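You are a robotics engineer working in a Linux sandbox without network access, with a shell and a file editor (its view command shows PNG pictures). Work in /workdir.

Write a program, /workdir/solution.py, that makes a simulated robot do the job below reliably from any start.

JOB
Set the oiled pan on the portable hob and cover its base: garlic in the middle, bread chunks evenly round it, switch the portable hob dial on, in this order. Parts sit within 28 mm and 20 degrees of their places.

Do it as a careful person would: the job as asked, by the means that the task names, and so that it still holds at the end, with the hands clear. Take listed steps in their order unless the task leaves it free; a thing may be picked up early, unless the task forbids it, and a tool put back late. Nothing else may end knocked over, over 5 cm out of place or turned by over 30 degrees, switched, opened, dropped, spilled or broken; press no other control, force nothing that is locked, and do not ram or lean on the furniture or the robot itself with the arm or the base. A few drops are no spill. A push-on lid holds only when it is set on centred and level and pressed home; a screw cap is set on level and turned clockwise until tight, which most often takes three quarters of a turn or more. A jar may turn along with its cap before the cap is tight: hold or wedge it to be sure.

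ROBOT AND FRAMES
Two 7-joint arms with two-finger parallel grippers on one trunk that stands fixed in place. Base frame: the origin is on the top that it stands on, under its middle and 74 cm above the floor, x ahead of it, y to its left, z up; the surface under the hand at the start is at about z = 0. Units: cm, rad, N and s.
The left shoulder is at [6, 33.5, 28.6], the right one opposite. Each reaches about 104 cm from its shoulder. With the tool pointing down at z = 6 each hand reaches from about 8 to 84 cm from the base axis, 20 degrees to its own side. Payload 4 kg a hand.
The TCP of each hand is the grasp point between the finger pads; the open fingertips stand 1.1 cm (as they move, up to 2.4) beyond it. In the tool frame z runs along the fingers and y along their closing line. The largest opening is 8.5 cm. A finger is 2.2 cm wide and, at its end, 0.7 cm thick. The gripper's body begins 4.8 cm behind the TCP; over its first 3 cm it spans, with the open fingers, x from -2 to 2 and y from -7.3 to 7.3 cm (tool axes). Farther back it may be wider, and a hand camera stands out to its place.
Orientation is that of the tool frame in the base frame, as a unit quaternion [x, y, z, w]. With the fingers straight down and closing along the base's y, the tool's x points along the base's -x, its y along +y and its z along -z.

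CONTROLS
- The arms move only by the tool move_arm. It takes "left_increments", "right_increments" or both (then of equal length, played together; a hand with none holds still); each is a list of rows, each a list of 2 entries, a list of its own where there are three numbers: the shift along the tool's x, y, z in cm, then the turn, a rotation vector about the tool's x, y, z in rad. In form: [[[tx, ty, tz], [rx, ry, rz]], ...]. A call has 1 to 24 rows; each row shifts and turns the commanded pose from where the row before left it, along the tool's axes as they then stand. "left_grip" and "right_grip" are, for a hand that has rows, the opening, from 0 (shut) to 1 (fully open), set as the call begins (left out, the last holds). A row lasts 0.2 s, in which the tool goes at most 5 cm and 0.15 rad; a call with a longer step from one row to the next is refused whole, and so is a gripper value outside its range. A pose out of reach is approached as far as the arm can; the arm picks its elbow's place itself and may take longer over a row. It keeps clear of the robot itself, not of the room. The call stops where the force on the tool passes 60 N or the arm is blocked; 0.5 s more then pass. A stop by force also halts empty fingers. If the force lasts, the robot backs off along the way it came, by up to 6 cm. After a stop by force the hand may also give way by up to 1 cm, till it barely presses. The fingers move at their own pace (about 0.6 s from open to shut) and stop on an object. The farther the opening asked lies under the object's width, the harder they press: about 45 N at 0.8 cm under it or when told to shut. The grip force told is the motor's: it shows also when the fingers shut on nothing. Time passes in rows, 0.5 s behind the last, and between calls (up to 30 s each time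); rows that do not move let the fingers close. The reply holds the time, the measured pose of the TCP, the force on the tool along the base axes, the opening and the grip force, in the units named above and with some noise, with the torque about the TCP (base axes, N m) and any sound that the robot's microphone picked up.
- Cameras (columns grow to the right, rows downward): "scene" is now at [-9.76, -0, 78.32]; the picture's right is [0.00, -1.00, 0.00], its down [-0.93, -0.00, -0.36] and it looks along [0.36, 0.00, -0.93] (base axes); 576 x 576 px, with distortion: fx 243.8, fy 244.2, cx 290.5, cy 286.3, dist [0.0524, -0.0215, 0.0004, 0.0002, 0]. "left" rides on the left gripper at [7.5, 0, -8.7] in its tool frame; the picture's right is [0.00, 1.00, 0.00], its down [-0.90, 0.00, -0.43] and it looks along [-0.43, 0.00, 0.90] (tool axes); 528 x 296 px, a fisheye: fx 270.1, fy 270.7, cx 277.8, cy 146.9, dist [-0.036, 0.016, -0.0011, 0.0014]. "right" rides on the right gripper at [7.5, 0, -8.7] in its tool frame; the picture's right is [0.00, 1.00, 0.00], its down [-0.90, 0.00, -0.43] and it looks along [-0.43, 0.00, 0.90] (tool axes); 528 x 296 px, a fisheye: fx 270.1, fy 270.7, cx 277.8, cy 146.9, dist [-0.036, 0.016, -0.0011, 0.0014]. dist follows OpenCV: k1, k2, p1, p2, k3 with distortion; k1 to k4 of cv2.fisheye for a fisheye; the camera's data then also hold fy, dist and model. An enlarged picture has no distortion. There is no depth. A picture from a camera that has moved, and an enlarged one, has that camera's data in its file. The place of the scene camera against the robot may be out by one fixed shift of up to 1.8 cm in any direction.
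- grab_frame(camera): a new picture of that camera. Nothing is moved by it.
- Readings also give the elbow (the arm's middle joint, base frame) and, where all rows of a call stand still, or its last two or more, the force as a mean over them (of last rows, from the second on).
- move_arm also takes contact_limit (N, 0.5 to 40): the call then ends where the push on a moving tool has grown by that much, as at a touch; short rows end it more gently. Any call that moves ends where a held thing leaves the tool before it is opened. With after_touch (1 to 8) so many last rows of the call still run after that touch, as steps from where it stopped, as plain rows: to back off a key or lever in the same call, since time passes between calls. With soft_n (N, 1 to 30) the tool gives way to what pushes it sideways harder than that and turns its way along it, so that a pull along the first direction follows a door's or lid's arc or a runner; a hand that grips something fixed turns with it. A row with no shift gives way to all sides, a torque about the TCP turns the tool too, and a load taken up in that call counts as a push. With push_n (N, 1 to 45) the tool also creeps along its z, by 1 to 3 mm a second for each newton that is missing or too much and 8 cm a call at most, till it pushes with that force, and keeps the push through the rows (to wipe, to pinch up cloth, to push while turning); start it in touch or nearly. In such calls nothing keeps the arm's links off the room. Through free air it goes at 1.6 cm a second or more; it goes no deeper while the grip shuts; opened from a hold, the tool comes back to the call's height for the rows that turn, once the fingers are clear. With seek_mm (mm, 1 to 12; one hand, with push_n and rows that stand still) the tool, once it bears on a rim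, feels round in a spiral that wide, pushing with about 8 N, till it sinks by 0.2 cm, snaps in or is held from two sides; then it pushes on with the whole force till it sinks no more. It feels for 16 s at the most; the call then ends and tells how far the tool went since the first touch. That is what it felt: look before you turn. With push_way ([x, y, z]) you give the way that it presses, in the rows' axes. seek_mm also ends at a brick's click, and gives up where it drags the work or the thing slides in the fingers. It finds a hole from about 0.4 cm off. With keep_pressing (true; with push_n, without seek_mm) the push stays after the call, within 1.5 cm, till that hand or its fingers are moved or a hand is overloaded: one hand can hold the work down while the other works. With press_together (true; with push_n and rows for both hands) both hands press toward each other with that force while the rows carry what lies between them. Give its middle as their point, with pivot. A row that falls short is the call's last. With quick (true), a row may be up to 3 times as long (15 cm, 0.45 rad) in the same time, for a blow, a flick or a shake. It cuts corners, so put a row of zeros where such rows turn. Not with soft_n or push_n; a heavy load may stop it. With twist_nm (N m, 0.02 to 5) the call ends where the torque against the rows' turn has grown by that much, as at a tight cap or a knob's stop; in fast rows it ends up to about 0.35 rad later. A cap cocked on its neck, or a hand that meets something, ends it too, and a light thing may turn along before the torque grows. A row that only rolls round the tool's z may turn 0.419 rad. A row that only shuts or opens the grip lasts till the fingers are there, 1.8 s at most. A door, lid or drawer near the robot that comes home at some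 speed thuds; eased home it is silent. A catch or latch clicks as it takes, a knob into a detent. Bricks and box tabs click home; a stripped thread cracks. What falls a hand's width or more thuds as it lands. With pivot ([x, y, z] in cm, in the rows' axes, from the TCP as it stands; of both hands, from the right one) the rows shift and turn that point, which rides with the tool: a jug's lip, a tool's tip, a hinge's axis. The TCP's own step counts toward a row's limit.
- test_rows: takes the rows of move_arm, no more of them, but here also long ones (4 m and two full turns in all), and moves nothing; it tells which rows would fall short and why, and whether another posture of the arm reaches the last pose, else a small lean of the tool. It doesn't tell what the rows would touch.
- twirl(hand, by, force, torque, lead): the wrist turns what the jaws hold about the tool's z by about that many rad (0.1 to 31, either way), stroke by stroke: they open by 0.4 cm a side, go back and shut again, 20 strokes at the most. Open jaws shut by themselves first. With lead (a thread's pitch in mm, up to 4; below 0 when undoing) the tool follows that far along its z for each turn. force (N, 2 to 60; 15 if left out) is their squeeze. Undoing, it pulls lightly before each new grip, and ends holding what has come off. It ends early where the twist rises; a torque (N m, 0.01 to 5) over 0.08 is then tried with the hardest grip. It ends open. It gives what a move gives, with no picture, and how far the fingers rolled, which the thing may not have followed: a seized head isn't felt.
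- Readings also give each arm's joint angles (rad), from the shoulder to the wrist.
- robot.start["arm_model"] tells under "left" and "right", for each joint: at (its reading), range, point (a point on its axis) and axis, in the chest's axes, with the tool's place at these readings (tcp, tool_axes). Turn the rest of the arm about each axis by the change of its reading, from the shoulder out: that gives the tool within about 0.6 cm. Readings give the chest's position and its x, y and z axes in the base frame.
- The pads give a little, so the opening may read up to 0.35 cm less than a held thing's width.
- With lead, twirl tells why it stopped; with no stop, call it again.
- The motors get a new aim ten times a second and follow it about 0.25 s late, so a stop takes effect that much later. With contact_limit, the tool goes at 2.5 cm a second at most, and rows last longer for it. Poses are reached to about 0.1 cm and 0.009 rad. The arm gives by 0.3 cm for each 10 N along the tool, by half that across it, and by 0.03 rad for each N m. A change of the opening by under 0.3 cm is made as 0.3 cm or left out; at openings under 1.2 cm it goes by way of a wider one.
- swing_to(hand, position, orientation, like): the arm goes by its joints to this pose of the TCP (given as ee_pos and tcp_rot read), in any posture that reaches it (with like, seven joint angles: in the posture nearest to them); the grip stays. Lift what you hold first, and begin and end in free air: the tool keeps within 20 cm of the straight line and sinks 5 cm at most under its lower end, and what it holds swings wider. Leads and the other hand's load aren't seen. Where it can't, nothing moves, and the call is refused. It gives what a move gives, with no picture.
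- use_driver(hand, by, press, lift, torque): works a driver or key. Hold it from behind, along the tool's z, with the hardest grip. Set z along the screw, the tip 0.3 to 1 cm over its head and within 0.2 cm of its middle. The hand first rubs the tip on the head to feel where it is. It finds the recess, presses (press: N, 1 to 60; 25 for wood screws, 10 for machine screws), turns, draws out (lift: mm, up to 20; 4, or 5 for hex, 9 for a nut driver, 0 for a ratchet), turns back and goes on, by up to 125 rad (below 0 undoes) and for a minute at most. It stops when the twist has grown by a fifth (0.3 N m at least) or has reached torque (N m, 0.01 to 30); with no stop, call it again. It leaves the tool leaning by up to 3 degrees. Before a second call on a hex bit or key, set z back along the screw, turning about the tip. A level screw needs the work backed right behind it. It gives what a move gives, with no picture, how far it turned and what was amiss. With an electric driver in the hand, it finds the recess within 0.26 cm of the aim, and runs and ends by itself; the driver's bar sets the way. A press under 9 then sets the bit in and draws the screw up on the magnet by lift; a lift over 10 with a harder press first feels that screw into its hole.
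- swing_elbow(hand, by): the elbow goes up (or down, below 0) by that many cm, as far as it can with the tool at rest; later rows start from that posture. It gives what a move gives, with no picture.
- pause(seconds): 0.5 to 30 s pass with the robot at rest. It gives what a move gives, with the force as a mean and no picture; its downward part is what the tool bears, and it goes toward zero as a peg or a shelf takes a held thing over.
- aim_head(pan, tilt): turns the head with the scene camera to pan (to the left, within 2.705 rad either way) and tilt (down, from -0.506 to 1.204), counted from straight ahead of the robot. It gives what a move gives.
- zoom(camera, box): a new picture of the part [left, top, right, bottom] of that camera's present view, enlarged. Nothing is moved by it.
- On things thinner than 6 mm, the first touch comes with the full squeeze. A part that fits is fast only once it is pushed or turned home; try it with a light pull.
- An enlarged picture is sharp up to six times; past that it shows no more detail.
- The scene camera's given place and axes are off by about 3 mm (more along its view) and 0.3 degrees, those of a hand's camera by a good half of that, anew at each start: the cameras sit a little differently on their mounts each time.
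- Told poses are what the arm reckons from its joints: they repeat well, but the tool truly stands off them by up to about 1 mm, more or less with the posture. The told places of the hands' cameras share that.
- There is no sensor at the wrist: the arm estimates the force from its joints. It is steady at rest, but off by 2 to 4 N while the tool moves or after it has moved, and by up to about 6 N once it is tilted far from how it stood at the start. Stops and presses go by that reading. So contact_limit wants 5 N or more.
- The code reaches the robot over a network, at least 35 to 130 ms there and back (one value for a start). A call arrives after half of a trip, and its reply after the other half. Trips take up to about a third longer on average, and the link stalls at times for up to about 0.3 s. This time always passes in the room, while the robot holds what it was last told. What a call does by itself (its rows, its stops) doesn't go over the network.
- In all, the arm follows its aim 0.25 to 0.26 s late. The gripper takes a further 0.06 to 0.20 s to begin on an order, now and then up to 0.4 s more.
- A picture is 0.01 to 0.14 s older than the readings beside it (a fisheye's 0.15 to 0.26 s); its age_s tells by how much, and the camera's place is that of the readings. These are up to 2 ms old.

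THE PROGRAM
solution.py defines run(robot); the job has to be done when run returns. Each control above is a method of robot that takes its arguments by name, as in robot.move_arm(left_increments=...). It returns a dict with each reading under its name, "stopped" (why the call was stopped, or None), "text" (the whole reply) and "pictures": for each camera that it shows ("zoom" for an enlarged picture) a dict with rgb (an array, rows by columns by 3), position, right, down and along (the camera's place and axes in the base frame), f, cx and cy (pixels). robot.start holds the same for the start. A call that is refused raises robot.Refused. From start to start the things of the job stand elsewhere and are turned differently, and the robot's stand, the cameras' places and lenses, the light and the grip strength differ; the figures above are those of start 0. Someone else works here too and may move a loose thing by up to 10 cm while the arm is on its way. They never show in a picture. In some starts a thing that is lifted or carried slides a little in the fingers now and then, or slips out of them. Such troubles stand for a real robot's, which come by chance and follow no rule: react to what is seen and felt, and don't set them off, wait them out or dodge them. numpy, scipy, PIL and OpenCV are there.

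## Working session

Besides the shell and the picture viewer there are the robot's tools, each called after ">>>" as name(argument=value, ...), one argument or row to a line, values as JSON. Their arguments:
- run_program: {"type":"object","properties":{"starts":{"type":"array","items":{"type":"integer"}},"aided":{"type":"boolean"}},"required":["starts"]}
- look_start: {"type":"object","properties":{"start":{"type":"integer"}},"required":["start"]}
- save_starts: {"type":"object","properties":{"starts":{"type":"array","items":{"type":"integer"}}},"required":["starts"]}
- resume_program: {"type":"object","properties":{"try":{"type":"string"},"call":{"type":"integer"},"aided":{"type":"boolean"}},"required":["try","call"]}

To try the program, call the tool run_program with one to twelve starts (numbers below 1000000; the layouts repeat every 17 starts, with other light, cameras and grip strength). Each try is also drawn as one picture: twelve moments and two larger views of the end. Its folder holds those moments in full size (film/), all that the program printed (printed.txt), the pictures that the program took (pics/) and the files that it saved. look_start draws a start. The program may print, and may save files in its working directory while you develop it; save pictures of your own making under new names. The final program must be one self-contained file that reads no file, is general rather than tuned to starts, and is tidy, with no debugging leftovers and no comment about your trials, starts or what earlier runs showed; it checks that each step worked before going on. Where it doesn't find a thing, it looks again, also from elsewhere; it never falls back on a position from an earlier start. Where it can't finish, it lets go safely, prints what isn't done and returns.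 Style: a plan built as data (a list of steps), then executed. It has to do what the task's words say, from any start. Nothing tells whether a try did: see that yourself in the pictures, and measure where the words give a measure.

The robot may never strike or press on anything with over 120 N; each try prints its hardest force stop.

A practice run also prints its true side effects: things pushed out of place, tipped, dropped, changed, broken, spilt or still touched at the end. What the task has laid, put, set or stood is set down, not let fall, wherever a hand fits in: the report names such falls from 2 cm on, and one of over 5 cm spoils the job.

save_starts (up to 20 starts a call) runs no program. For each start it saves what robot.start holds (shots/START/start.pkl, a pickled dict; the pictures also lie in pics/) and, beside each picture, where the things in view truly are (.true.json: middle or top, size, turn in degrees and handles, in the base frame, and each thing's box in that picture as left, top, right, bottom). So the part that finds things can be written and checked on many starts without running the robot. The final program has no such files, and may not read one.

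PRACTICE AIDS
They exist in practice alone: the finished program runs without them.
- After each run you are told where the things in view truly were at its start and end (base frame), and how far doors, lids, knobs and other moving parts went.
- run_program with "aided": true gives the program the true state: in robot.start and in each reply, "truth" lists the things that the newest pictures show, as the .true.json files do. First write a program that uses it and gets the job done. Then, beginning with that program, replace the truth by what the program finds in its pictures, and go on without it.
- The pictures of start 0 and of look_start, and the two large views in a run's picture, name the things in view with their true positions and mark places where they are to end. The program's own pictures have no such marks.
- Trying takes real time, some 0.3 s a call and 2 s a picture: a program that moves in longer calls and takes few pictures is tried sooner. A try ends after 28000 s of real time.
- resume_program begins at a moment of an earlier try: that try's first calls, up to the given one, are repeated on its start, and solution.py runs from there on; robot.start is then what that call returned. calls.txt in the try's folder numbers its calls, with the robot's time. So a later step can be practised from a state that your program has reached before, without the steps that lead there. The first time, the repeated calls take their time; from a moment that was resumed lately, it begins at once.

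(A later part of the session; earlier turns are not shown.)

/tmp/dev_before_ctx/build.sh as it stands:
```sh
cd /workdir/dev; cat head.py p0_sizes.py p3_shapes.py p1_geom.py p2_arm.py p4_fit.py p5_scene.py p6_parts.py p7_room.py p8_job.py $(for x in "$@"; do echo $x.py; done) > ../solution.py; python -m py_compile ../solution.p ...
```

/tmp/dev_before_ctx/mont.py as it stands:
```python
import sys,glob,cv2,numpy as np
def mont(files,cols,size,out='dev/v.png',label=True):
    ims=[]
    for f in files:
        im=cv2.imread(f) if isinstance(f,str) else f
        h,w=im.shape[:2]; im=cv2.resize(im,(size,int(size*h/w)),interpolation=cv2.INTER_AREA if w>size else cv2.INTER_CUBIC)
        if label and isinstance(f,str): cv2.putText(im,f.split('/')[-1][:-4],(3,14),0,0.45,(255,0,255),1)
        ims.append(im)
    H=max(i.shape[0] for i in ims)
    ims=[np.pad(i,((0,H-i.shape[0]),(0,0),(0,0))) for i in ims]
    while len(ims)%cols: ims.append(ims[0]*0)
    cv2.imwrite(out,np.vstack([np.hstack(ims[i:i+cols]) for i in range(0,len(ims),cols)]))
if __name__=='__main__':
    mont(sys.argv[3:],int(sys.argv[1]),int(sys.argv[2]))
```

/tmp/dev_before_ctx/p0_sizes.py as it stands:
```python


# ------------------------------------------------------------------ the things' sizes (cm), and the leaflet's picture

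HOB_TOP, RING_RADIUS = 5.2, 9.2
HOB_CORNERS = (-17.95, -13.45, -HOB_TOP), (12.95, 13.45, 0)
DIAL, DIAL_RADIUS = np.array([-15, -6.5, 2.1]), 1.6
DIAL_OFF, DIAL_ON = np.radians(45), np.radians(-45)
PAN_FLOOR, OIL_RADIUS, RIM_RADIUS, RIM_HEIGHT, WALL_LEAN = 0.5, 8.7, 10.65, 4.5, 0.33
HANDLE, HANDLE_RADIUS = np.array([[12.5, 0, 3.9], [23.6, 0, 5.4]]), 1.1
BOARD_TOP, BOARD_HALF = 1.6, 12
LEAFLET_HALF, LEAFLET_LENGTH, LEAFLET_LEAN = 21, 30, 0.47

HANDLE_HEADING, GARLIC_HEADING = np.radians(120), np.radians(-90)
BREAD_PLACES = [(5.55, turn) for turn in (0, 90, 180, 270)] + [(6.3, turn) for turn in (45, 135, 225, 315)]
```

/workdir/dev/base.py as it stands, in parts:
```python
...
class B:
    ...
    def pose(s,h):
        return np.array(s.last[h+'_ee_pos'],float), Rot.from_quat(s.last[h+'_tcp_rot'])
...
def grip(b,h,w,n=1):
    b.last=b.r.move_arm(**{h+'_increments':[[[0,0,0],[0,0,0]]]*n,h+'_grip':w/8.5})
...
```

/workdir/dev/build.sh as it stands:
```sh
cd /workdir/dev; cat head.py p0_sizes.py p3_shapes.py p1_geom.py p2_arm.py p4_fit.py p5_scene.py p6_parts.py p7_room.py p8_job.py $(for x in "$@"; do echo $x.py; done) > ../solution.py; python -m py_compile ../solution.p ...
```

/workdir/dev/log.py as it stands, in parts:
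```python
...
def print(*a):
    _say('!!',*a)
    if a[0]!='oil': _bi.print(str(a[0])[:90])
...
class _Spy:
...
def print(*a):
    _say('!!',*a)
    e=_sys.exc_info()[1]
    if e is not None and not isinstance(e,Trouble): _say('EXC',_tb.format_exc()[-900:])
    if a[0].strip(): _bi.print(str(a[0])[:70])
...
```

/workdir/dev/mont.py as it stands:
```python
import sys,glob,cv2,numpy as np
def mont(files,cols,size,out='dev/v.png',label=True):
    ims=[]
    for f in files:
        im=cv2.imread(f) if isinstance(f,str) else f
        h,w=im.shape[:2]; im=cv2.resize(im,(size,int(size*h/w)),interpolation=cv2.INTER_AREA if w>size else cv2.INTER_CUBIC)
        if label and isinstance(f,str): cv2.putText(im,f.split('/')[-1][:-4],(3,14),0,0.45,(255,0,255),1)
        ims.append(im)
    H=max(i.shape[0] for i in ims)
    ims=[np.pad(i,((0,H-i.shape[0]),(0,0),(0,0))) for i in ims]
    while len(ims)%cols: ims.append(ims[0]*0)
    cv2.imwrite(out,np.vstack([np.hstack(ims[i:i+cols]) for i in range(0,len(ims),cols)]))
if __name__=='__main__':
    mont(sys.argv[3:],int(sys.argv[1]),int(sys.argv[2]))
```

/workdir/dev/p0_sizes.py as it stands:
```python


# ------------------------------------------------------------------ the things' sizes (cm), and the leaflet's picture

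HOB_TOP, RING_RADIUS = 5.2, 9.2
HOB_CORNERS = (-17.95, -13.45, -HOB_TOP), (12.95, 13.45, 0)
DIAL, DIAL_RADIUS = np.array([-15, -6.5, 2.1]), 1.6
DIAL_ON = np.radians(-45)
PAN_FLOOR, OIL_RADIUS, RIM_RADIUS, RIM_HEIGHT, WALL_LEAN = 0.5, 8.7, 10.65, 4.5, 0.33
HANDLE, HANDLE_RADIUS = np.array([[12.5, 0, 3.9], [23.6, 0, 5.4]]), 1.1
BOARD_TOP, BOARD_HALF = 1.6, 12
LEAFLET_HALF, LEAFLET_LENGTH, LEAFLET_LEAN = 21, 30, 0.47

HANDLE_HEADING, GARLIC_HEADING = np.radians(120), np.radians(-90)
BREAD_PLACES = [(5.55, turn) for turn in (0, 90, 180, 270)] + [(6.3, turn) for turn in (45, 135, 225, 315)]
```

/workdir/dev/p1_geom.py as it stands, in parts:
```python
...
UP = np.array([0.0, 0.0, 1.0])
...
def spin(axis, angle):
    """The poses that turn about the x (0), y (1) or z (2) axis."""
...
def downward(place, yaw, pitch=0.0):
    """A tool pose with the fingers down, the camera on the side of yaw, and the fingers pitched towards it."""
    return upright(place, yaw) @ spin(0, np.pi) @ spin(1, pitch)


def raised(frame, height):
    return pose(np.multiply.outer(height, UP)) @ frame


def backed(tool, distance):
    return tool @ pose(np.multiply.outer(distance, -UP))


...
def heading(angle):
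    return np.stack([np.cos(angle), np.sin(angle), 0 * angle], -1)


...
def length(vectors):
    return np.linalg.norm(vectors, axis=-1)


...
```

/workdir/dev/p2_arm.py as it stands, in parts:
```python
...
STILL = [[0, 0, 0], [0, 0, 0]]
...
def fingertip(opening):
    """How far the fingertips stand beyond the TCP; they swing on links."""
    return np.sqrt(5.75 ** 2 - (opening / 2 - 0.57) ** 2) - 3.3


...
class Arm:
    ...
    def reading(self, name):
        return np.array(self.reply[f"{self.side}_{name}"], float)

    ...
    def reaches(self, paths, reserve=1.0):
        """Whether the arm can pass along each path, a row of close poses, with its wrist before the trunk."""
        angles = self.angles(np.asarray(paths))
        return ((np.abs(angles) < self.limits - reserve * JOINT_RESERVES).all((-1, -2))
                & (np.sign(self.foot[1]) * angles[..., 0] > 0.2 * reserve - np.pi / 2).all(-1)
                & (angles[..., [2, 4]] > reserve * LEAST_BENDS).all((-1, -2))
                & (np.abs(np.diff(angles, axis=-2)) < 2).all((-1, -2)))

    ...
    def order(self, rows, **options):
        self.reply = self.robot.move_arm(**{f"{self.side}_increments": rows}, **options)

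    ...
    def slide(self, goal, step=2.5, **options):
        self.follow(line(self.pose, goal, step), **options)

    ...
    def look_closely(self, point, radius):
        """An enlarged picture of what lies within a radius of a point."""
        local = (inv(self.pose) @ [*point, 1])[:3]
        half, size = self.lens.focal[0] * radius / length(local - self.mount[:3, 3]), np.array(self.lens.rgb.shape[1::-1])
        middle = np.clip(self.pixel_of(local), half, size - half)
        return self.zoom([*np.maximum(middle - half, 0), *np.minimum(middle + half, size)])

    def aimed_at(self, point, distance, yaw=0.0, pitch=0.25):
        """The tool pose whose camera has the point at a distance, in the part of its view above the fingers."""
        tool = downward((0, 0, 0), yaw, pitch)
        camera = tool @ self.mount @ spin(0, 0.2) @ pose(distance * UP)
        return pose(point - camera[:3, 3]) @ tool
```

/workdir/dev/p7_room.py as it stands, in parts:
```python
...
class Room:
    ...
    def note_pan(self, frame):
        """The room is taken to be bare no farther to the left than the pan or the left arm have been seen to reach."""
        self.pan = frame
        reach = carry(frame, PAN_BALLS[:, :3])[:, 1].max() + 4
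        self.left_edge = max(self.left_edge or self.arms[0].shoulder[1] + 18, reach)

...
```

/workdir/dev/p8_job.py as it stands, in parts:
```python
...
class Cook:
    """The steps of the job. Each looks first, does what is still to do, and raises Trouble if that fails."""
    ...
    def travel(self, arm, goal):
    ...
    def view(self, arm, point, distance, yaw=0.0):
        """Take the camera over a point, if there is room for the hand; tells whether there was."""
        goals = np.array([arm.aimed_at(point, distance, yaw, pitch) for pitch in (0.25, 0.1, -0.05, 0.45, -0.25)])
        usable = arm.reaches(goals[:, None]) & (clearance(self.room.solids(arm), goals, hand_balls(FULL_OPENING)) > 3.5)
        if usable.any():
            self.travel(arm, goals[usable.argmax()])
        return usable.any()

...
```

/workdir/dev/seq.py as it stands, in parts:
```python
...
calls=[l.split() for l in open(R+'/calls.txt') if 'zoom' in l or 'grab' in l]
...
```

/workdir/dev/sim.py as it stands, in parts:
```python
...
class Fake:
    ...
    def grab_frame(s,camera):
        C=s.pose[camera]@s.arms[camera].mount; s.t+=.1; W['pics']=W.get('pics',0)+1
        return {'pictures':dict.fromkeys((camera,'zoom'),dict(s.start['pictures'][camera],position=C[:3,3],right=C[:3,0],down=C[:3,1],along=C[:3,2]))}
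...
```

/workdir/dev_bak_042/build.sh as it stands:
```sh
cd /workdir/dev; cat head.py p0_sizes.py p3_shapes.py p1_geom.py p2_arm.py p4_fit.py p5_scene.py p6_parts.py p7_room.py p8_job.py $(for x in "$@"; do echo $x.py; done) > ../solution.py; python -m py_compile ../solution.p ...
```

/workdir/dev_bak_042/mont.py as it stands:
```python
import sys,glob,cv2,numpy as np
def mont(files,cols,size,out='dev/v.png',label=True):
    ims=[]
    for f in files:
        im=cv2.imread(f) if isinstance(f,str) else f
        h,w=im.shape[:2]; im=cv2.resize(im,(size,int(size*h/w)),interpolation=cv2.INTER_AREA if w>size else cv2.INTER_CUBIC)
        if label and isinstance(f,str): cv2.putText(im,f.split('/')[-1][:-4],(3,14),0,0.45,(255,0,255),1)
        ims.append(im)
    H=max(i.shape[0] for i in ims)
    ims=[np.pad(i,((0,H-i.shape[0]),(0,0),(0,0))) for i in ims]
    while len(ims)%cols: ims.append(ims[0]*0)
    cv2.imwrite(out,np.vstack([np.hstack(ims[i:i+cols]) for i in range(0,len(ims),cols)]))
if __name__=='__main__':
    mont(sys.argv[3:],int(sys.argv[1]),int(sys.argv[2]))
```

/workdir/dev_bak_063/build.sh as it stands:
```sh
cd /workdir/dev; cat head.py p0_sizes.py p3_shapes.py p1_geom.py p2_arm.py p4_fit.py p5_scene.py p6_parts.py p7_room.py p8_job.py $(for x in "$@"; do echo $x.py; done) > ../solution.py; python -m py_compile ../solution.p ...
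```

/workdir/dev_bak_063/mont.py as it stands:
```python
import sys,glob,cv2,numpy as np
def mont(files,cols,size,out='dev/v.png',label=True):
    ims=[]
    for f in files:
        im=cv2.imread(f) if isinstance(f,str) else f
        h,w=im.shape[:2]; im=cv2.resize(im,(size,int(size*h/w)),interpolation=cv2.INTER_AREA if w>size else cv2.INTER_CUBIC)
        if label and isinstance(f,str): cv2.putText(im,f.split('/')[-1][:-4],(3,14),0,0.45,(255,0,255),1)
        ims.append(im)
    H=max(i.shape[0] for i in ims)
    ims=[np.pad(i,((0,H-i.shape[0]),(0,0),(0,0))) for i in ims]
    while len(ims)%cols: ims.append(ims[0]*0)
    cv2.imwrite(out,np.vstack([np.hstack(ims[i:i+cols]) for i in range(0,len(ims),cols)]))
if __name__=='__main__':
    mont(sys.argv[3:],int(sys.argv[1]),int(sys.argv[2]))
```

```bash
cd /workdir && cat dev/p6_parts.py; cat dev/resume2.py
```

```text
# ------------------------------------------------------------------ the two kinds of part

FINEST_PIXEL = 0.05
PART_GIVE, PUSH_RUN_UP = 0.25, 1.2


@dataclass
class Grips:
    """Tool poses in a part's frame, each with the part's width between the pads and with its drawback."""
    poses: np.ndarray
    widths: np.ndarray
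    costs: np.ndarray

    def where(self, chosen):
        return Grips(self.poses[chosen], self.widths[chosen], self.costs[chosen])


def tips_from_above(point, count, low, high):
    """Poses of the fingertips, turned and leaning at random, and shifted from a point within bounds."""
    random = np.random.default_rng(0)
    leans = Rotation.from_rotvec(random.normal(0, 0.35, (count, 3)) * [1, 1, 0]).as_matrix()
    turned = pose(np.tile(point, (count, 1)), leans) @ downward((0, 0, 0), random.uniform(-np.pi, np.pi, count))
    return turned @ pose(random.uniform(low, high, (count, 3)))


class Kind:
    """A kind of part: its hull, the turns at which it commonly rests, and the grips that hold it."""
    rests = [np.eye(4)]

    def __init__(self, corners):
        hull, random = ConvexHull(corners), np.random.default_rng(0)
        self.corners, self.planes = corners, hull.equations
        self.stand, self.radius = -corners[:, 2].min(), length(corners).max()
        shares = random.dirichlet([0.5] * 3, 700 // len(hull.simplices))
        self.skin = np.vstack([corners, *(shares @ corners[hull.simplices])])
        shallow = [(grip, width, cost + 1.5) for grip, width, cost in self.grips_on(np.maximum(corners, [-9, -9, -0.5]))
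                   if grip[2, 2] < -0.7 and self.stand > 1]
        self.firm = Grips(*map(np.array, zip(*self.grips_on(corners), *shallow)))

    def grips_on(self, corners):
        """Grips whose pads meet opposite corners of a hull, across it rather than from tip to tip."""
        for yaw, roll in product(turns(24), np.radians(np.arange(-75, 91, 15))):
            axes = spin(2, yaw) @ spin(0, roll)
            local = corners @ axes[:3, :3]
            weights = np.exp(np.outer([-1, 1], local[:, 1]) / 0.12)
            touches = weights @ local / weights.sum(1, keepdims=True)
            touches[:, 1] = local[:, 1].min(), local[:, 1].max()
            width, middle = np.ptp(local[:, 1]), touches.mean(0)
            skew = length(np.diff(touches[:, ::2], axis=0)[0]) / width
            if skew > self.most_skew or width > self.widest:
                continue
            for pitch, depth, aside in product(turns(24), (0.35, 0.6, 0.9, 1.3), (-0.45, 0, 0.45)):
                grip = axes @ pose(middle) @ spin(1, pitch) @ pose((aside, 0, depth - fingertip(width - 0.3)))
                yield grip, width, 4 * skew + 0.4 * length(middle) + 1.2 * max(0.9 - depth, 0) + 0.6 * abs(aside)

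    def pinches(self, frame, tips):
        """Grips on a part as it lies, with the fingers closing from many poses of their tips."""
        tips = inv(frame) @ tips
        middles, widths, costs = np.hstack([self.between_pads(batch) for batch in np.array_split(tips, 24)])
        grips = tips @ pose(np.stack([0 * widths, middles, -fingertip(np.clip(widths - 0.3, 0, FULL_OPENING))], -1))
        return Grips(grips, widths, costs)

    def between_pads(self, tips):
        """For fingertips at many poses: the middle and width of what the pads would hold, and how slippery that is."""
        local = carry(inv(tips), self.skin)
        outside = np.maximum(abs(local[..., 0]) - PAD_HALF_WIDTH, local[..., 2])
        outer, under, inner = (np.array([np.where(outside < margin, side * local[..., 1], -9) for side in (-1, 1)])
                               for margin in (0.25, 0, -0.35))
        weights = np.exp(under / 0.12)
        touches = np.einsum("snp,npk->snk", weights / weights.sum(-1, keepdims=True), local[..., ::2])
        (left, right), taper = outer.max(-1), (outer.max(-1) - inner.max(-1)).max(0) / 0.6
        skew = length(touches[0] - touches[1]) / np.maximum(left + right, 1)
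        off_centre = length(touches.mean(0) - inv(tips)[:, [0, 2], 3])
        return np.array([(right - left) / 2, left + right, 4 * skew + 4 * taper + 0.5 * off_centre])

    def pushes(self, frame, tips, way):
        """Shut fingertips at many poses, moved along a way to just behind a part; a glancing touch is their drawback."""
        skin = carry(frame, self.skin)
        local, ahead = carry(inv(tips), skin), way @ tips[:, :3, :3]

        def meetings(margin):
            half = np.array([PAD_HALF_WIDTH, SHUT / 2 + PAD_THICKNESS, PAD_LENGTH]) - margin
            bounds = np.array([local + PAD_LENGTH * UP + side * half for side in (-1, 1)]) / ahead[:, None]
            enter, leave = bounds.min(0).max(-1), bounds.max(0).min(-1)
            return np.where(enter < leave, enter, 9 + 9 * margin)

        light, firm = meetings(0), meetings(0.25)
        weights = np.exp(-light / 0.15)
        touches = weights @ skin / weights.sum(1, keepdims=True) - frame[:3, 3]
        off_centre = abs(touches @ np.cross(way, UP)) + np.maximum(touches[:, 2], 0)
        costs = 4 * (firm.min(1) - light.min(1)) - 1 + 3 * off_centre
        tools = pose(np.outer(light.min(1) - PUSH_RUN_UP, way)) @ backed(tips, fingertip(SHUT))
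        return Grips(inv(frame) @ tools, np.full(len(tools), SHUT), costs)

    def solid(self, frame):
        planes = self.planes @ inv(frame)

        def distance(points):
            result = length(points - frame[:3, 3]) - self.radius
            close = result < 1.5
            result[close] = np.maximum(result[close], (points[close] @ planes[:, :3].T + planes[:, 3]).max(-1))
            return result + PART_GIVE
        return distance


class Chunk(Kind):
    """Bread is known by its crumb and crust, pixel by pixel."""
    name, steepest, convincing, clearly_better = "bread chunk", np.pi / 2, 0.65, 1.06
    most_skew, widest, squeeze = 0.42, 4.3, 0.8

    def __init__(self):
        super().__init__(CHUNK_HULL)

    def evidence(self, rgb, white, visible):
        """Glare and deep shade within the bread look like specks of background; they count for nothing."""
        other, crumb, crust, cut = np.moveaxis(bread_shares(rgb, white), -1, 0)
        other = cv2.morphologyEx(other, cv2.MORPH_OPEN, cv2.getStructuringElement(cv2.MORPH_ELLIPSE, (21, 21)))
        gains = other + crumb + crust + cut, crumb + cut / 2 - other, crust - crumb - cut / 2, (cut - crumb) / 2
        return [row_sums(gain * visible) for gain in gains]

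    def agreement(self, evidence, project, pixel):
        """How much of the picture each pose explains, and how much it could explain at best."""
        rim = outline(project(self.corners))
        most, total = (enclosed(sums, rim)[0] for sums in evidence[:2])
        for sums, face in zip(evidence[2:], (CHUNK_CRUST, CHUNK_CUT)):
            gain, area = enclosed(sums, project(face))
            total += gain * (area > 0)
        return total * pixel ** 2 / 14, most * pixel ** 2 / 14

    def likely_pixels(self, rgb, white, pixel):
        return peaks(blurred(1 - bread_shares(rgb, white)[..., 0], 1.0 / pixel), 1.4 / pixel, 0.35, 14)


class Clove(Kind):
    """Garlic is as pale as the table, so it is known by its outline and by the brown stain on its root."""
    rests = [np.eye(4), spin(1, 0.2) @ spin(0, 2.67), spin(1, -0.12) @ spin(0, -2.49)]
    name, steepest, convincing, clearly_better = "garlic clove", 0.6, 0.8, 1.22
    most_skew, widest, squeeze = 0.7, 2.6, 1.0

    def __init__(self):
        super().__init__(np.array([[x, y + wide * np.cos(turn), max(z + high * np.sin(turn), CLOVE_FLAT)]
                                   for x, y, z, wide, high in CLOVE_SECTIONS for turn in turns(12)]))

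    def evidence(self, rgb, white, visible):
        return (row_sums(visible), row_sums(unlike_garlic(rgb, white) * visible), edge_field(rgb) * visible[..., None],
                blurred(tones(rgb, white)[..., 0], 2))

    def agreement(self, evidence, project, pixel):
        """How much of the picture each pose explains, and how much it could explain at best."""
        rim = outline(project(self.corners))
        (seen, area), (unlike, _) = (enclosed(sums, rim) for sums in evidence[:2])
        root, middle = cv2.remap(evidence[3], project(CLOVE_ROOT_AND_MIDDLE).astype(np.float32), None, cv2.INTER_LINEAR).T
        stain = np.interp(root - middle, [0.03, 0.12, 0.3, 0.4], [0, 0.15, 0.15, 0])
        return edge_support(evidence[2], rim) + stain - unlike / area, seen / area

    def likely_pixels(self, rgb, white, pixel):
        field, half = edge_field(rgb), int(2 / pixel)
        best = np.zeros(rgb.shape[:2], np.float32)
        for yaw in turns(36):
            rim = outline(carry(spin(2, yaw), self.corners)[None, :, :2] * [1, -1] / pixel)[0]
            edges = np.roll(rim, -1, 0) - rim
            doubled = 2 * np.arctan2(edges[:, 1], edges[:, 0])
            kernel = np.zeros((2 * half + 1, 2 * half + 1, 2), np.float32)
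            np.add.at(kernel, tuple(np.rint(rim + edges / 2 + half).astype(int).T[::-1]),
                      heading(doubled)[:, :2] * length(edges)[:, None] / length(edges).sum())
            best = np.maximum(best, sum(cv2.filter2D(field[..., i], -1, kernel[..., i]) for i in range(2)))
        return peaks(best - blurred(unlike_garlic(rgb, white), 0.5 / pixel), 1.5 / pixel, 0.25, 3)


class Sight:
    """What one picture tells about the pose of a part near a point. Pixels on the covers tell nothing."""

    def __init__(self, kind, picture, white, near, covers=()):
        self.kind, self.picture = kind, picture.around(near, kind.radius + 2.5, FINEST_PIXEL)
        self.pixel = 1 / self.picture.scale_at(near)
        visible = np.ones(self.picture.rgb.shape[:2], np.uint8)
        for cover in covers:
            shown = cover[(cover - picture.eye) @ picture.axes[2] > 3]
            if len(shown) > 2:
                cv2.fillConvexPoly(visible, cv2.convexHull(self.picture.pixels(shown).astype(np.int32)), 0)
        self.evidence = kind.evidence(self.picture.rgb, white, visible.astype(np.float32))

    def agreement(self, frames):
        return self.kind.agreement(self.evidence, lambda points: self.picture.pixels(carry(frames, points)), self.pixel)


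def explained(sights, frames):
    return np.mean([sight.agreement(frames)[0] for sight in sights], axis=0)


def quality(sights, frame):
    """The share of what is in view of a part that looks as it should at this pose."""
    total, most = np.sum([sight.agreement(frame[None]) for sight in sights], axis=0)[:, 0]
    return total / max(most, 0.4 * len(sights))


def fit_part(kind, sights, near, levels):
    """The pose of a part near a point: at rest on one of the levels, unless another pose is clearly better."""
    def best_of(seeds, keep, spread):
        seeds = seeds[np.argsort(-explained(sights, seeds))[:keep]]
        tried, scores = polished(lambda frames: explained(sights, frames), seeds, spread)
        return tried[scores.argmax()], scores.max()

    random, count = np.random.default_rng(0), 3000
    places = near + random.normal(0, 0.35, (count, 3))
    angles = random.uniform(-1, 1, (count, 3)) * (np.pi, kind.steepest, np.pi)
    level = raised(upright(places * [1, 1, 0], angles[:, 0]), kind.stand + random.choice(levels, count))
    fits = [best_of(level @ rest, 6, [0.2, 0.2, 0.05, 0, 0, 0.15]) for rest in kind.rests]
    resting, resting_score = max(fits, key=lambda fit: fit[1])
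    tumbled = pose(places, Rotation.from_euler("ZYX", angles).as_matrix())
    free, free_score = best_of(np.array([resting, *tumbled]), 17, [0.22] * 6)
    return free if free_score > resting_score * kind.clearly_better and tilt_of(free) > 0.12 else resting


def refit_part(sights, frame, spread):
    """A known pose, corrected by no more than the pictures call for."""
    def score(frames):
        shift, turn = length(frames[:, :3, 3] - frame[:3, 3]), 3 - np.einsum("nij,ij->n", frames[:, :3, :3], frame[:3, :3])
        return explained(sights, frames) - 0.03 * shift - 0.08 * np.sqrt(np.abs(turn))

    tried, scores = polished(score, np.array([frame] * 6), spread)
    return tried[scores.argmax()]


# ---- development: go on from a moment at which the pan is on the hob (hob position given)
_HOB=pose([38.85,8.45,5.2])
find_hob=lambda views:_HOB.copy()
HOB_LOOKOUTS=[(40,-8)],
def _known(c):
    c.room.hob=_HOB.copy(); c.room.note_pan(_HOB@spin(2,HANDLE_HEADING)); c.room.left_edge=60; c.find_hob()
PLAN[1]=('known',_known)
PLAN=PLAN[:3]+PLAN[12:]
```

View /workdir/runs/067_start1054/film.png

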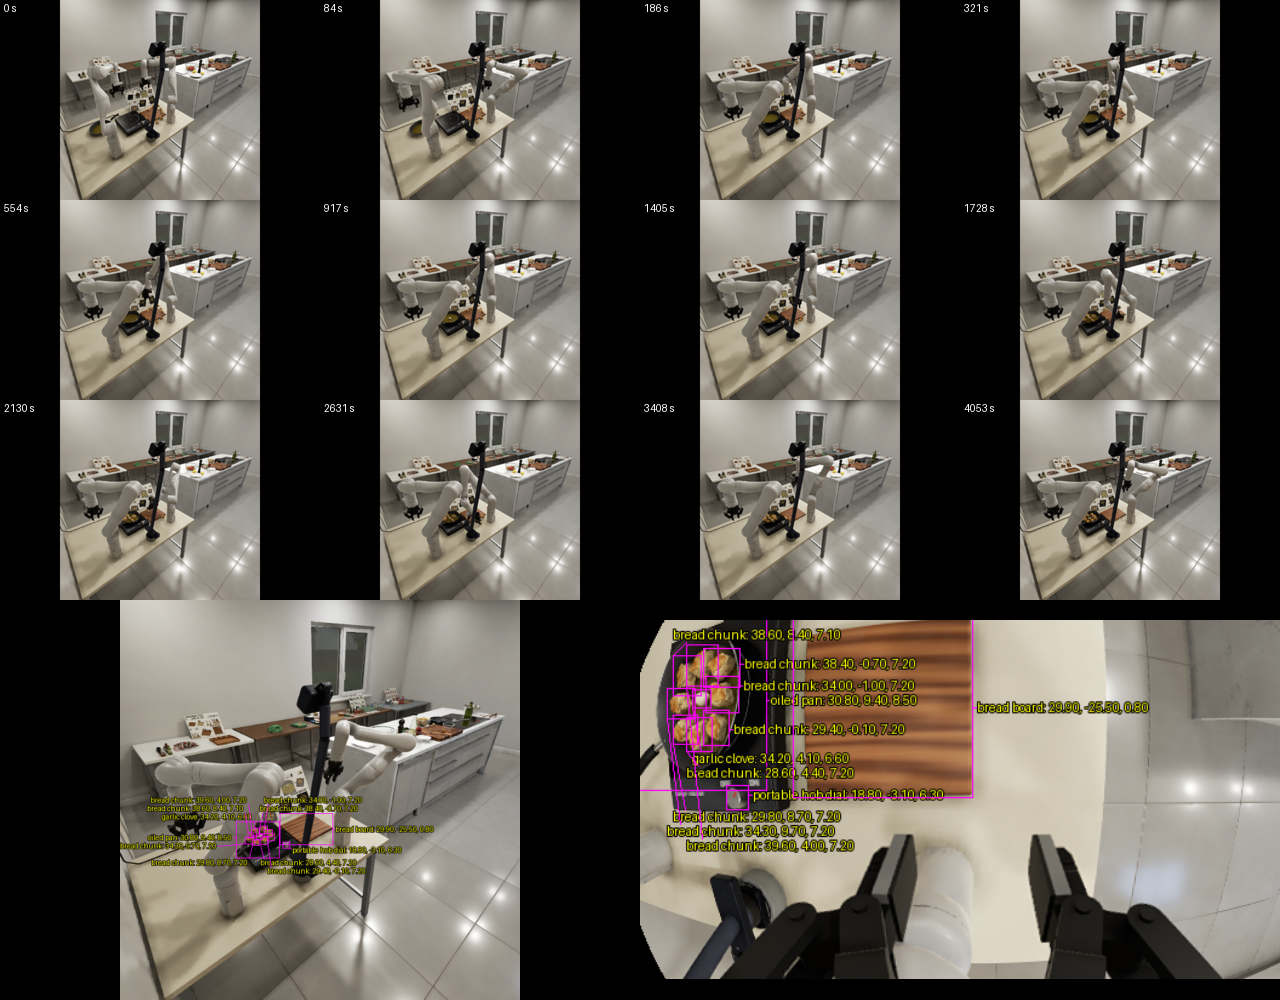

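```bash
cd /workdir && cat dev/seq.py; echo; python - <<'E'
L=[l.split() for l in open('runs/067_start1054/calls.txt')]
print(set(len(l) for l in L))
T=[float(l[1]) for l in L]; N=[l[3] for l in L]
s=''
prev=0; out=[]
for i,(t,n) in enumerate(zip(T,N)):
    d=t-prev; prev=t
    c={'zoom':'Z','grab_frame':'G','swing_elbow':'e','swing_to':'S'}.get(n) or ('.' if d<0.95 else ',' if d<1.15 else 'g' if d<1.62 else 'm' if d<8 else 'M')
    out.append(c)
s=''.join(out)
import re
start=0
for m in re.finditer(r'Z(?=[^ZG]{12,})',s):
    print(start+1,f'{T[start]:.0f}s',s[start:m.end()]); start=m.end()
print(start+1,s[start:])
E
```

```text
import glob,json,os,sys,numpy as np
sys.path.insert(0,'/workdir/dev')
from mont import mont
R='/workdir/runs/'+sys.argv[1]; a,b=int(sys.argv[2]),int(sys.argv[3])
fs=sorted(glob.glob(R+'/pics/*.png'),key=lambda f:int(os.path.basename(f).split('_')[0]))
fs=[f for f in fs if not os.path.basename(f).startswith('000')]
calls=[l.split() for l in open(R+'/calls.txt') if 'zoom' in l or 'grab' in l]
assert len(fs)==len(calls),(len(fs),len(calls))
sel=[(c,f) for c,f in zip(calls,fs) if a<=int(c[0])<=b and 'zoom' in c[3]]
for c,f in sel:
    j=json.load(open(f[:-3]+'json')); p,al=np.array(j['position']),np.array(j['along'])
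    print(c[0],os.path.basename(f),'eye',p.round(0),'at',(p+al*(2-p[2])/al[2]).round(0)[:2])
mont([f for c,f in sel],int(sys.argv[4]),int(sys.argv[5]))

{4}
1 4s mSmSmeGmeGmeZmgeZm.GZmGZmeGZmGZMmGmGmGmGmmmGmGg.mmmmmmmmm.GmGmZmZMZmeZmm.Z
75 203s gmggggg..gg..gggg..mm..,mgmmZmZmZmZMeZmeZmmZ
119 305s gmggggggg..gg..mm..,mgmmZmZmZmZMmZ
153 382s gmggggggggggggmgggg..gg..gm..,g..mmmgmmZmZmZmZmggmmGmGmGZmGZmGZmeGZmGZmGZMZmZMmZgmm,mmZmZmZmZMmZmZmZmMmZgmmm,mmZmZm.ZmeZMmgZgmggggg..mmZZggmmmeGmGmGZmGZmGZmGZmeGZmGZmeZmZMmmeZ
328 837s gmggggg..gg..mgmmZmZmmZ
351 876s gmg..gggg..mm..,mgmZmZm,ZmmZ
379 926s gmggggg..gg..gg..gm..mmZZgggmmGmGmGZmGZmGZmeGZmGZmGZMZmZmmZ
438 1009s gmggggggg..gg..gg..mme..,mgmZmeZmZmmZ
475 1067s gmggggggggg..gg..gg..mm..gmgmZMZmZmmZ
512 1127s gmggggg.,gg..gg..gg...mmZgggmm,GmGmGZmGZmGZmGZmeGZmGZmZmZmZmZMmZ
576 1244s gmg..gggg..gg..gggggg..gg..mmZZggmmmGmGmGZmGZmGZmGZmeGZmGZMZmeZmeZmZmmeZ
648 1347s gmggggggg..gg..gggg..mmme..gmgmZMeZmZM.meZ
690 1427s gmggggggggggggg..gggggg..gggg..gggggg..gg..gggg..gg..gg..ggggggggmgmGmGmGZmGZmGZmeGZmGZmGZMZmZmmZ
787 1557s gmggggggg..gg..mmZZgggmmGmGmGZmGZmGZmGZmeGZmGZmeZmZmm.eZ
843 1636s gmggggg..gg..gg..mm..gmgmZMZm,ZM.m.eZ
880 1712s gmgggggmggggggggggggggggg..gggg..mg..gg..mme..,mgmmZmZMm.Z
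938 1808s gmggmgggg..gg..gg..mm..gmgmZMZmZmZmmZMmeZ
979 1914s gmg..gg..gggg..gg..gm..gg..mmmZggmgmmGmGmGZmGZmGZmGZmeGZmGZmGZmGZmeGZmeGZmeGZmeGZmGZMeZmZmZmZMmZ
1075 2097s gmggggggg..gg..gg..gg..mmge..,mgmmZmZmZmZMmeZ
1120 2195s gmggggggggg..gg..gggg..gmgggg..gg,..mmmeZZggmmm.GmGmGZmGZmGZmGZmeGZmGZMZmeZmZmZMmZmZmZmZmZ
1210 2367s mgmggg..gg..gggmgg..mm..ZggmgmGmGmGZmGZmGZmGZmeGZmGZMgeZm,ZmeZmeZMmeZ
1279 2508s gmggggg..gg..gg..gg..gggg,..,ZgZZggmmmmeGmGmGZmGZmGZmeGZmGZmGZMgZmgZmZmZmmZ
1354 2622s gmggggg..mmeZZggmmmGmGmGZmGZmGZmGZmeGZmGZMgZmgZmZmZMmZ
1408 2741s gmggg..,g,..mmm..gmgmmZmZMmZ
1436 2798s gmggggggg..gg..gg,..mm..,mgmZMZmZMm,Z
1473 2892s gmggggg..gmgggggggg..gg..m.gmmZm,ZMmZ
1510 2961s gmggg,ggmgggggggg..gg..gg..gg..mm..,mgmmZmZmgZ
1556 3028s gmggggggggg..gg..gg..gg..mm..,mgmZmZmmeZmmZmZMmZ
1604 3131s gmggg..gggggg..gg..gg..gg....ZggmmmGmGmGZmGZmGZmGZmeGZmGZmZmZmZmZMmeZ
1673 3243s gmggggggggg..gg..gg..gg,..,ZgZZggmgmGmGmGZmGZmGZmGZmeGZmGZmZmmZmmZmZMmZ
1744 3363s gmggggggggg..mmZZggmgmGmGmGZmGZmGZmGZmeGZmGZmZmmeZmmZmZMmZ
1802 3475s gmggggggg..gggg..gg..gggg..gm..gggggg..gg..gg..mg..gggg..gg..gg..gg...gmmmZmZmZmZMmZ
1886 3606s gmg,ggggggggg..gg..gg..gg...,ZmZZggmgmGmGmGZmGZmGZmeGZmGZmGZmZmZmZmZMmZ
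1957 3720s gmggggmgggggggg..gg..gm..gg..gg..gg...ZmZZggmmmGmGmGZmGZmGZmGZmeGZmGZmZmmeZmmZmZMmeZ
2041 3860s gmggggggggggggg..gg..gggg..gg..gg..mmme..gmgmmZmZmmmeZ
2095 gmggggggg..gg..gg...mmme..,mgmZgmGmGmGZmGZmGZmGZmeGZmGZmZmmmg.MmggmZm
```

```bash
cd /workdir && ls runs/05[0-4]* | head -60; cat dev/pk.py; ls runs/*/log.txt | wc -l; cat runs/05[01]*/printed.txt | head -60
```

```text
runs/050_start1013:
calls.txt
film.png
printed.txt
solution.py

runs/051_start1013:
calls.txt
film.png
printed.txt
solution.py

runs/052_start1013:
calls.txt
film.png
printed.txt
solution.py

runs/053_start1012:
calls.txt
film.png
printed.txt
solution.py

runs/054_start1003:
calls.txt
film.png
log.txt
p001.pkl
p002.pkl
p003.pkl
p004.pkl
p005.pkl
p006.pkl
p007.pkl
p008.pkl
p009.pkl
p010.pkl
p011.pkl
p012.pkl
p013.pkl
p014.pkl
p015.pkl
p016.pkl
p017.pkl
p018.pkl
p019.pkl
p020.pkl
p021.pkl
p022.pkl
p023.pkl
p024.pkl
p025.pkl
p026.pkl
p027.pkl
p028.pkl
p029.pkl
p030.pkl
p031.pkl
p032.pkl
import re,glob,sys
import numpy as np
R=[]
for f in sorted(glob.glob('runs/*/log.txt')):
    n=int(f.split('/')[1][:3])
    if n<int(sys.argv[1]) or 26<=n<=33: continue
    L=open(f).read().split('\n'); tilt=0; name='?'
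    for i,l in enumerate(L):
        if ' glance ' in l or ' examine ' in l:
            m=re.search(r'TRUE .* t(\d+)',l); tilt=int(m[1]) if m else -1
        m=re.search(r'pick cost ([\d.]+) w([\d.]+) gap \S+ slant (\d+) .*?([\d.]+)>([\d.]+)/([\d.]+) goal',l)
        if m:
            h=next((x for x in L[i+1:i+5] if ' holds ' in x),'')
            R.append((f[5:16].rstrip('/l'),l.split(']')[0][1:],float(m[1]),float(m[2]),int(m[3]),round(float(m[2])-float(m[4]),2),float(m[6]),tilt,'True' in h))
u=np.array([r[5] for r in R]); ok=np.array([r[-1] for r in R])
for a,b in ((0,.2),(.2,.3),(.3,.4),(.4,.5),(.5,9)): m=(u>=a)&(u<b); print('under',a,b,m.sum(),'lost',(~ok[m]).sum())
F=np.array([r[6] for r in R])
for a,b in ((0,.8),(.8,1.2),(1.2,2),(2,99)): m=(F>=a)&(F<b); print('force',a,b,m.sum(),'lost',(~ok[m]).sum())
for r in R:
    if not r[-1] or r[5]>=.4 or r[2]>5: print(*r)
57
{'time': 824.3, 'right_width': 2.55, 'right_grasp_force': 0.1, 'right_ft_force': [0.7, 0.1, -0.6], 'stopped': 'stopped in row 3 (right hand): the held thing left the tool; the commanded pose is now the measured one'}
time: 824.3
left_ee_pos: [20.63, 37.78, 33.69]
left_tcp_rot: [0.992, -0.001, 0.125, -0.002]
left_ft_force: [0.4, -4.2, -2.3]
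left_mean force: [0.38, -4.14, -2.33]
left_moment: [0.44, -0.19, 0.17]
left_width: 2.99
left_grasp_force: 0.0
left_joint angles: [-0.34, -0.586, 0.084, 2.155, -0.051, 1.34, 0.424]
left_elbow: [-16.1, 25.81, 63.61]
right_ee_pos: [21.94, -21.1, 4.01]
right_tcp_rot: [0.22, 0.955, -0.111, -0.167]
right_ft_force: [0.7, 0.1, -0.6]
right_mean force: [0.94, -0.06, -0.46]
right_moment: [-0.01, -0.01, 0.02]
right_width: 2.55
right_grasp_force: 0.1
right_joint angles: [0.236, 0.661, -0.403, 2.276, 0.244, 0.656, 1.857]
right_elbow: [31.1, -27.6, 61.89]
right joints allow a turn ab
2.55 0.0
2.55 0.1
2.55 0.1
[{'name': 'bread chunk', 'centre': [20.5, -21.2, 1.5], 'size': [4.7, 3.8, 3.0], 'yaw': 155.0, 'tilt': 107, 'foot_top_z': [-1.0, 4.0]}]
2.70>2.67/0.6 2.70>2.73/0.6 2.70>2.73/0.7 2.68>2.73/0.4 2.68>2.73/0.3 2.68>2.64/0.9 2.66>2.67/0.6 2.66>2.67/0.5 2.66>2.73/0.3 2.64>2.64/1.3 2.64>2.64/0.7 2.64>2.67/0.3 2.62>2.67/0.9 2.62>2.64/1.4 2.62>2.64/0.9 2.60>2.49/2.8 2.60>2.61/1.5 2.60>2.64/1.1 2.58>2.49/2.9 2.58>2.61/1.6 2.58>2.64/0.9 2.56>2.61/1.5 2.56>2.61/1.1 2.56>2.41/4.8 2.54>2.61/1.1 2.54>2.49/3.0 2.54>2.61/1.5 2.52>2.55/2.0 2.52>2.61/1.6 2.52>2.44/3.5 2.50>2.61/1.6 2.50>2.55/1.9 2.50>2.55/1.7 2.48>2.52/2.5 2.48>2.61/1.4 STOP stopped in row 3 (right hand): the held thing left the tool;
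```

```bash
cd /workdir && cat > dev/noop.py <<'E'
def run(robot):
    s = robot.start
    print({k: s.get(k) for k in ("time", "right_ee_pos", "right_tcp_rot", "right_width", "right_grasp_force", "right_ft_force", "stopped")})
    o = robot.grab_frame(camera="right")
    p = s.get("right_ee_pos") or o["pictures"]["right"]["position"]
    T = sorted([t for t in o.get("truth", []) if t["name"] == "bread chunk"], key=lambda t: sum((a - b) ** 2 for a, b in zip(t["centre"], p)))
    print([(t["centre"], t.get("yaw"), t.get("tilt"), t.get("size")) for t in T[:2]])
E
cp dev/noop.py solution.py
```

```text
(no output)
```

>>> resume_program(
  try="067_start1054",
  call=920,
  aided=true,
)

```text
start 1054: the program ran to its end; ended at 1763 s after 1 calls; force stops 0; side effects: chunk is still touched; picture: runs/068_start1054/film.png
truly, at the start (base frame, cm): oiled pan middle [47.2, 26.5, 3.3], turned 15.0 degrees; garlic clove middle [43.6, -16.4, 0.9], turned -55.0 degrees; bread chunk middle [27.3, -11.7, 2.3], turned -178.0 degrees; bread chunk middle [29.6, -38.6, 2.4], turned -73.0 degrees; bread chunk middle [13.4, -18.8, 1.5], turned -22.0 degrees; bread chunk middle [22.6, -34.9, 3.1], turned -23.0 degrees; bread chunk middle [39.9, -41.7, 1.5], turned 63.0 degrees; bread chunk middle [15.7, -27.1, 1.5], turned 80.0 degrees; bread chunk middle [37.8, -24.9, 3.1], turned 91.0 degrees; bread chunk middle [40.6, -34.9, 3.1], turned -162.0 degrees; portable hob dial middle [18.8, -3.1, 6.3], turned to 0.0 degrees (shut 0.0, open 90.0); leaflet middle [57.4, -26.6, 13.3], turned -90.0 degrees; bread board middle [30.0, -25.1, 0.8], turned -90.0 degrees
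truly, at the end (base frame, cm): oiled pan middle [30.8, 9.4, 8.5], turned -150.0 degrees; garlic clove middle [34.2, 4.1, 6.6], turned -91.0 degrees; bread chunk middle [27.3, -11.7, 2.3], turned -178.0 degrees; bread chunk middle [28.6, 4.4, 7.2], turned 176.0 degrees; bread chunk middle [34.0, -1.0, 7.2], turned -93.0 degrees; bread chunk middle [46.0, -24.1, 1.5], turned -50.0 degrees; bread chunk middle [14.1, -26.3, 1.4], turned 123.0 degrees; bread chunk middle [16.2, -30.0, 1.5], turned 99.0 degrees; bread chunk middle [34.3, 9.7, 7.2], turned 92.0 degrees; bread chunk middle [39.6, 4.0, 7.2], turned -2.0 degrees; portable hob dial middle [18.8, -3.1, 6.3], turned to 0.0 degrees (shut 0.0, open 90.0); bread board middle [29.9, -25.1, 0.8], turned -90.0 degrees; leaflet middle [57.4, -26.6, 13.3], turned -90.0 degrees
truly, parts that move: portable hob dial turns from 0 (shut) to 90 (open) degrees: 0 at the start, 0 to 0 on the way, 0 at the end
{'time': 1762.9, 'right_ee_pos': [14.32, -25.22, 3.85], 'right_tcp_rot': [0.8, -0.527, 0.137, 0.251], 'right_width': 2.83, 'right_grasp_force': 2.0, 'right_ft_force': [-0.3, 0.8, 3.0], 'stopped': None}
[([14.1, -26.3, 1.4], 123.0, 2, [4.7, 3.8, 3.0]), ([16.2, -30.0, 1.5], 99.0, 0, [4.7, 3.8, 3.0])]
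```

```bash
cd /workdir && cat > dev/probe6.py <<'E'

def run(robot):
    c = Cook(_Spy(robot)); arm = c.right
    def truth(p):
        o = arm.robot.grab_frame(camera="right")
        return min([t for t in o["truth"] if t["name"] == "bread chunk"], key=lambda t: length(np.subtract(t["centre"], p)))
    def curve(start, stop_force):
        out = []; o = start
        while o > 2.0:
            arm.grip(o + 0.55); n = _S.get('stops', 0)
            arm.grip(o)
            F = [float(arm.reading("grasp_force"))]
            for _ in range(2):
                arm.order([STILL]); F.append(float(arm.reading("grasp_force")))
            out.append(f"{o:.2f}>{arm.opening}/{np.mean(F):.2f}" + ("STOP" if _S.get('stops', 0) > n else ""))
            if np.mean(F) > stop_force or _S.get('stops', 0) > n: break
            o -= 0.05
        _bi.print(' '.join(out))
    arm.grip(4.6)
    curve(3.6, 0.9)
    arm.grip(4.6)
    arm.slide(backed(arm.pose, 9), slack=9)
    arm.grip(8.5)
    p = np.array([15, -28, 1.5])
    c.travel(arm, arm.aimed_at(p, 25, 0.6, 0.1))
    pic = arm.look_closely(p, 6); cv2.imwrite('two.png', pic.rgb[..., ::-1])
    t = truth([14.1, -26.3, 1.4]); _bi.print(t)
    p = np.array([46, -24.1, 1.5])
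    c.travel(arm, arm.aimed_at(p, 25, 0, 0.1))
    pic = arm.look_closely(p, 6); cv2.imwrite('one.png', pic.rgb[..., ::-1])
    _bi.print(truth(p))
    c.travel(arm, arm.aimed_at(np.array([16, -30, 1.5]), 25, 0.6, 0.1))
    t = truth([16.2, -30, 1.5]); _bi.print(t)
    for flip in (0, np.pi):
        tool = downward(np.array(t["centre"]) + (fingertip(3.5) - 0.9) * UP + 0.5 * heading(np.radians(t["yaw"] + 180)), np.radians(t["yaw"]) + flip)
        if arm.reaches(tool[None]): break
    arm.grip(4.6)
    c.travel(arm, raised(tool, 8)); arm.slide(tool, contact_limit=6, slack=9)
    _bi.print(_f(arm.pose), _f(tool))
    curve(3.8, 99)
    _bi.print(truth(t["centre"]))
    curve(3.6, 0.9)
    arm.grip(4.6); arm.slide(backed(arm.pose, 9), slack=9)
E
sh dev/build.sh log probe6
```

```text
1990 ../solution.py
```

>>> resume_program(
  try="067_start1054",
  call=920,
  aided=true,
)

```text
start 1054: the program crashed; ended at 1835 s after 67 calls; force stops 0; side effects: none; picture: runs/069_start1054/film.png
truly, at the start (base frame, cm): oiled pan middle [47.2, 26.5, 3.3], turned 15.0 degrees; garlic clove middle [43.6, -16.4, 0.9], turned -55.0 degrees; bread chunk middle [27.3, -11.7, 2.3], turned -178.0 degrees; bread chunk middle [29.6, -38.6, 2.4], turned -73.0 degrees; bread chunk middle [13.4, -18.8, 1.5], turned -22.0 degrees; bread chunk middle [22.6, -34.9, 3.1], turned -23.0 degrees; bread chunk middle [39.9, -41.7, 1.5], turned 63.0 degrees; bread chunk middle [15.7, -27.1, 1.5], turned 80.0 degrees; bread chunk middle [37.8, -24.9, 3.1], turned 91.0 degrees; bread chunk middle [40.6, -34.9, 3.1], turned -162.0 degrees; portable hob dial middle [18.8, -3.1, 6.3], turned to 0.0 degrees (shut 0.0, open 90.0); leaflet middle [57.4, -26.6, 13.3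], turned -90.0 degrees; bread board middle [30.0, -25.1, 0.8], turned -90.0 degrees
truly, at the end (base frame, cm): oiled pan middle [30.8, 9.4, 8.5], turned -150.0 degrees; garlic clove middle [34.2, 4.1, 6.6], turned -91.0 degrees; bread chunk middle [27.3, -11.7, 2.3], turned -178.0 degrees; bread chunk middle [28.6, 4.4, 7.2], turned 176.0 degrees; bread chunk middle [34.0, -1.0, 7.2], turned -93.0 degrees; bread chunk middle [46.0, -24.1, 1.5], turned -50.0 degrees; bread chunk middle [14.1, -26.5, 1.4], turned 121.0 degrees; bread chunk middle [16.2, -30.1, 1.5], turned 101.0 degrees; bread chunk middle [34.3, 9.7, 7.2], turned 92.0 degrees; bread chunk middle [39.6, 4.0, 7.2], turned -2.0 degrees; portable hob dial middle [18.8, -3.1, 6.3], turned to 0.0 degrees (shut 0.0, open 90.0); bread board middle [29.9, -25.1, 0.8], turned -90.0 degrees; leaflet middle [57.4, -26.6, 13.3], turned -90.0 degrees
truly, parts that move: portable hob dial turns from 0 (shut) to 90 (open) degrees: 0 at the start, 0 to 0 on the way, 0 at the end
3.60>3.61/0.10 3.55>3.61/0.10 3.50>3.47/0.03 3.45>3.47/0.00 3.40>3.4/0.07 3.35>3.4/0.10 3.30>3.29/0.03 3.25>3.29/0.03 3.20>3.2/0.07 3.15>3.2/0.00 3.10>3.13/0.43 3.05>3.04/0.57 3.00>3.04/0.53 2.95>2.97/0.73 2.90>2.81/2.10
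Traceback (most recent call last):
  File "solution.py", line 1972, in run
    c.travel(arm, arm.aimed_at(p, 25, 0.6, 0.1))
    ~~~~~~~~^^^^^^^^^^^^^^^^^^^^^^^^^^^^^^^^^^^^
  File "solution.py", line 1402, in travel
    raise Trouble(f"the {arm.side} hand has no room where it should go")
<run_path>.Trouble: the right hand has no room where it should go
```

```bash
cd /workdir && python - <<'E'
s=open('dev/probe6.py').read()
s=s.replace("    arm.grip(4.6)\n    curve(3.6, 0.9)\n    arm.grip(4.6)\n    arm.slide","    def see(p): assert any(c.view(arm, np.array(p, float), 25, y) for y in (0, .8, -.8, 1.6, -1.6))\n    arm.grip(4.0)\n    arm.slide")
s=s.replace("c.travel(arm, arm.aimed_at(p, 25, 0.6, 0.1))","see(p)").replace("c.travel(arm, arm.aimed_at(p, 25, 0, 0.1))","see(p)").replace("c.travel(arm, arm.aimed_at(np.array([16, -30, 1.5]), 25, 0.6, 0.1))","")
s=s.replace("t = truth([16.2, -30, 1.5]); _bi.print(t)","t = truth(p)")
s=s.replace("    c = Cook(_Spy(robot)); arm = c.right\n","    c = Cook(_Spy(robot)); arm = c.right\n    c.room.hob = pose([33.8, 3.4, 5.2]); c.room.note_pan(c.room.hob @ spin(2, HANDLE_HEADING)); c.room.board = pose([29.9, -25.1, 1.6])\n")
s=s.replace("    p = np.array([46, -24.1, 1.5])\n","    p = np.array([16.2, -30, 1.5])\n")
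open('dev/probe6.py','w').write(s)
E
cat dev/probe6.py | tail -28; sh dev/build.sh log probe6
```

```text
            out.append(f"{o:.2f}>{arm.opening}/{np.mean(F):.2f}" + ("STOP" if _S.get('stops', 0) > n else ""))
            if np.mean(F) > stop_force or _S.get('stops', 0) > n: break
            o -= 0.05
        _bi.print(' '.join(out))
    def see(p): assert any(c.view(arm, np.array(p, float), 25, y) for y in (0, .8, -.8, 1.6, -1.6))
    arm.grip(4.0)
    arm.slide(backed(arm.pose, 9), slack=9)
    arm.grip(8.5)
    p = np.array([15, -28, 1.5])
    see(p)
    pic = arm.look_closely(p, 6); cv2.imwrite('two.png', pic.rgb[..., ::-1])
    t = truth([14.1, -26.3, 1.4]); _bi.print(t)
    p = np.array([16.2, -30, 1.5])
    see(p)
    pic = arm.look_closely(p, 6); cv2.imwrite('one.png', pic.rgb[..., ::-1])
    _bi.print(truth(p))
    
    t = truth(p)
    for flip in (0, np.pi):
        tool = downward(np.array(t["centre"]) + (fingertip(3.5) - 0.9) * UP + 0.5 * heading(np.radians(t["yaw"] + 180)), np.radians(t["yaw"]) + flip)
        if arm.reaches(tool[None]): break
    arm.grip(4.6)
    c.travel(arm, raised(tool, 8)); arm.slide(tool, contact_limit=6, slack=9)
    _bi.print(_f(arm.pose), _f(tool))
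    curve(3.8, 99)
    _bi.print(truth(t["centre"]))
    curve(3.6, 0.9)
    arm.grip(4.6); arm.slide(backed(arm.pose, 9), slack=9)
1990 ../solution.py
```

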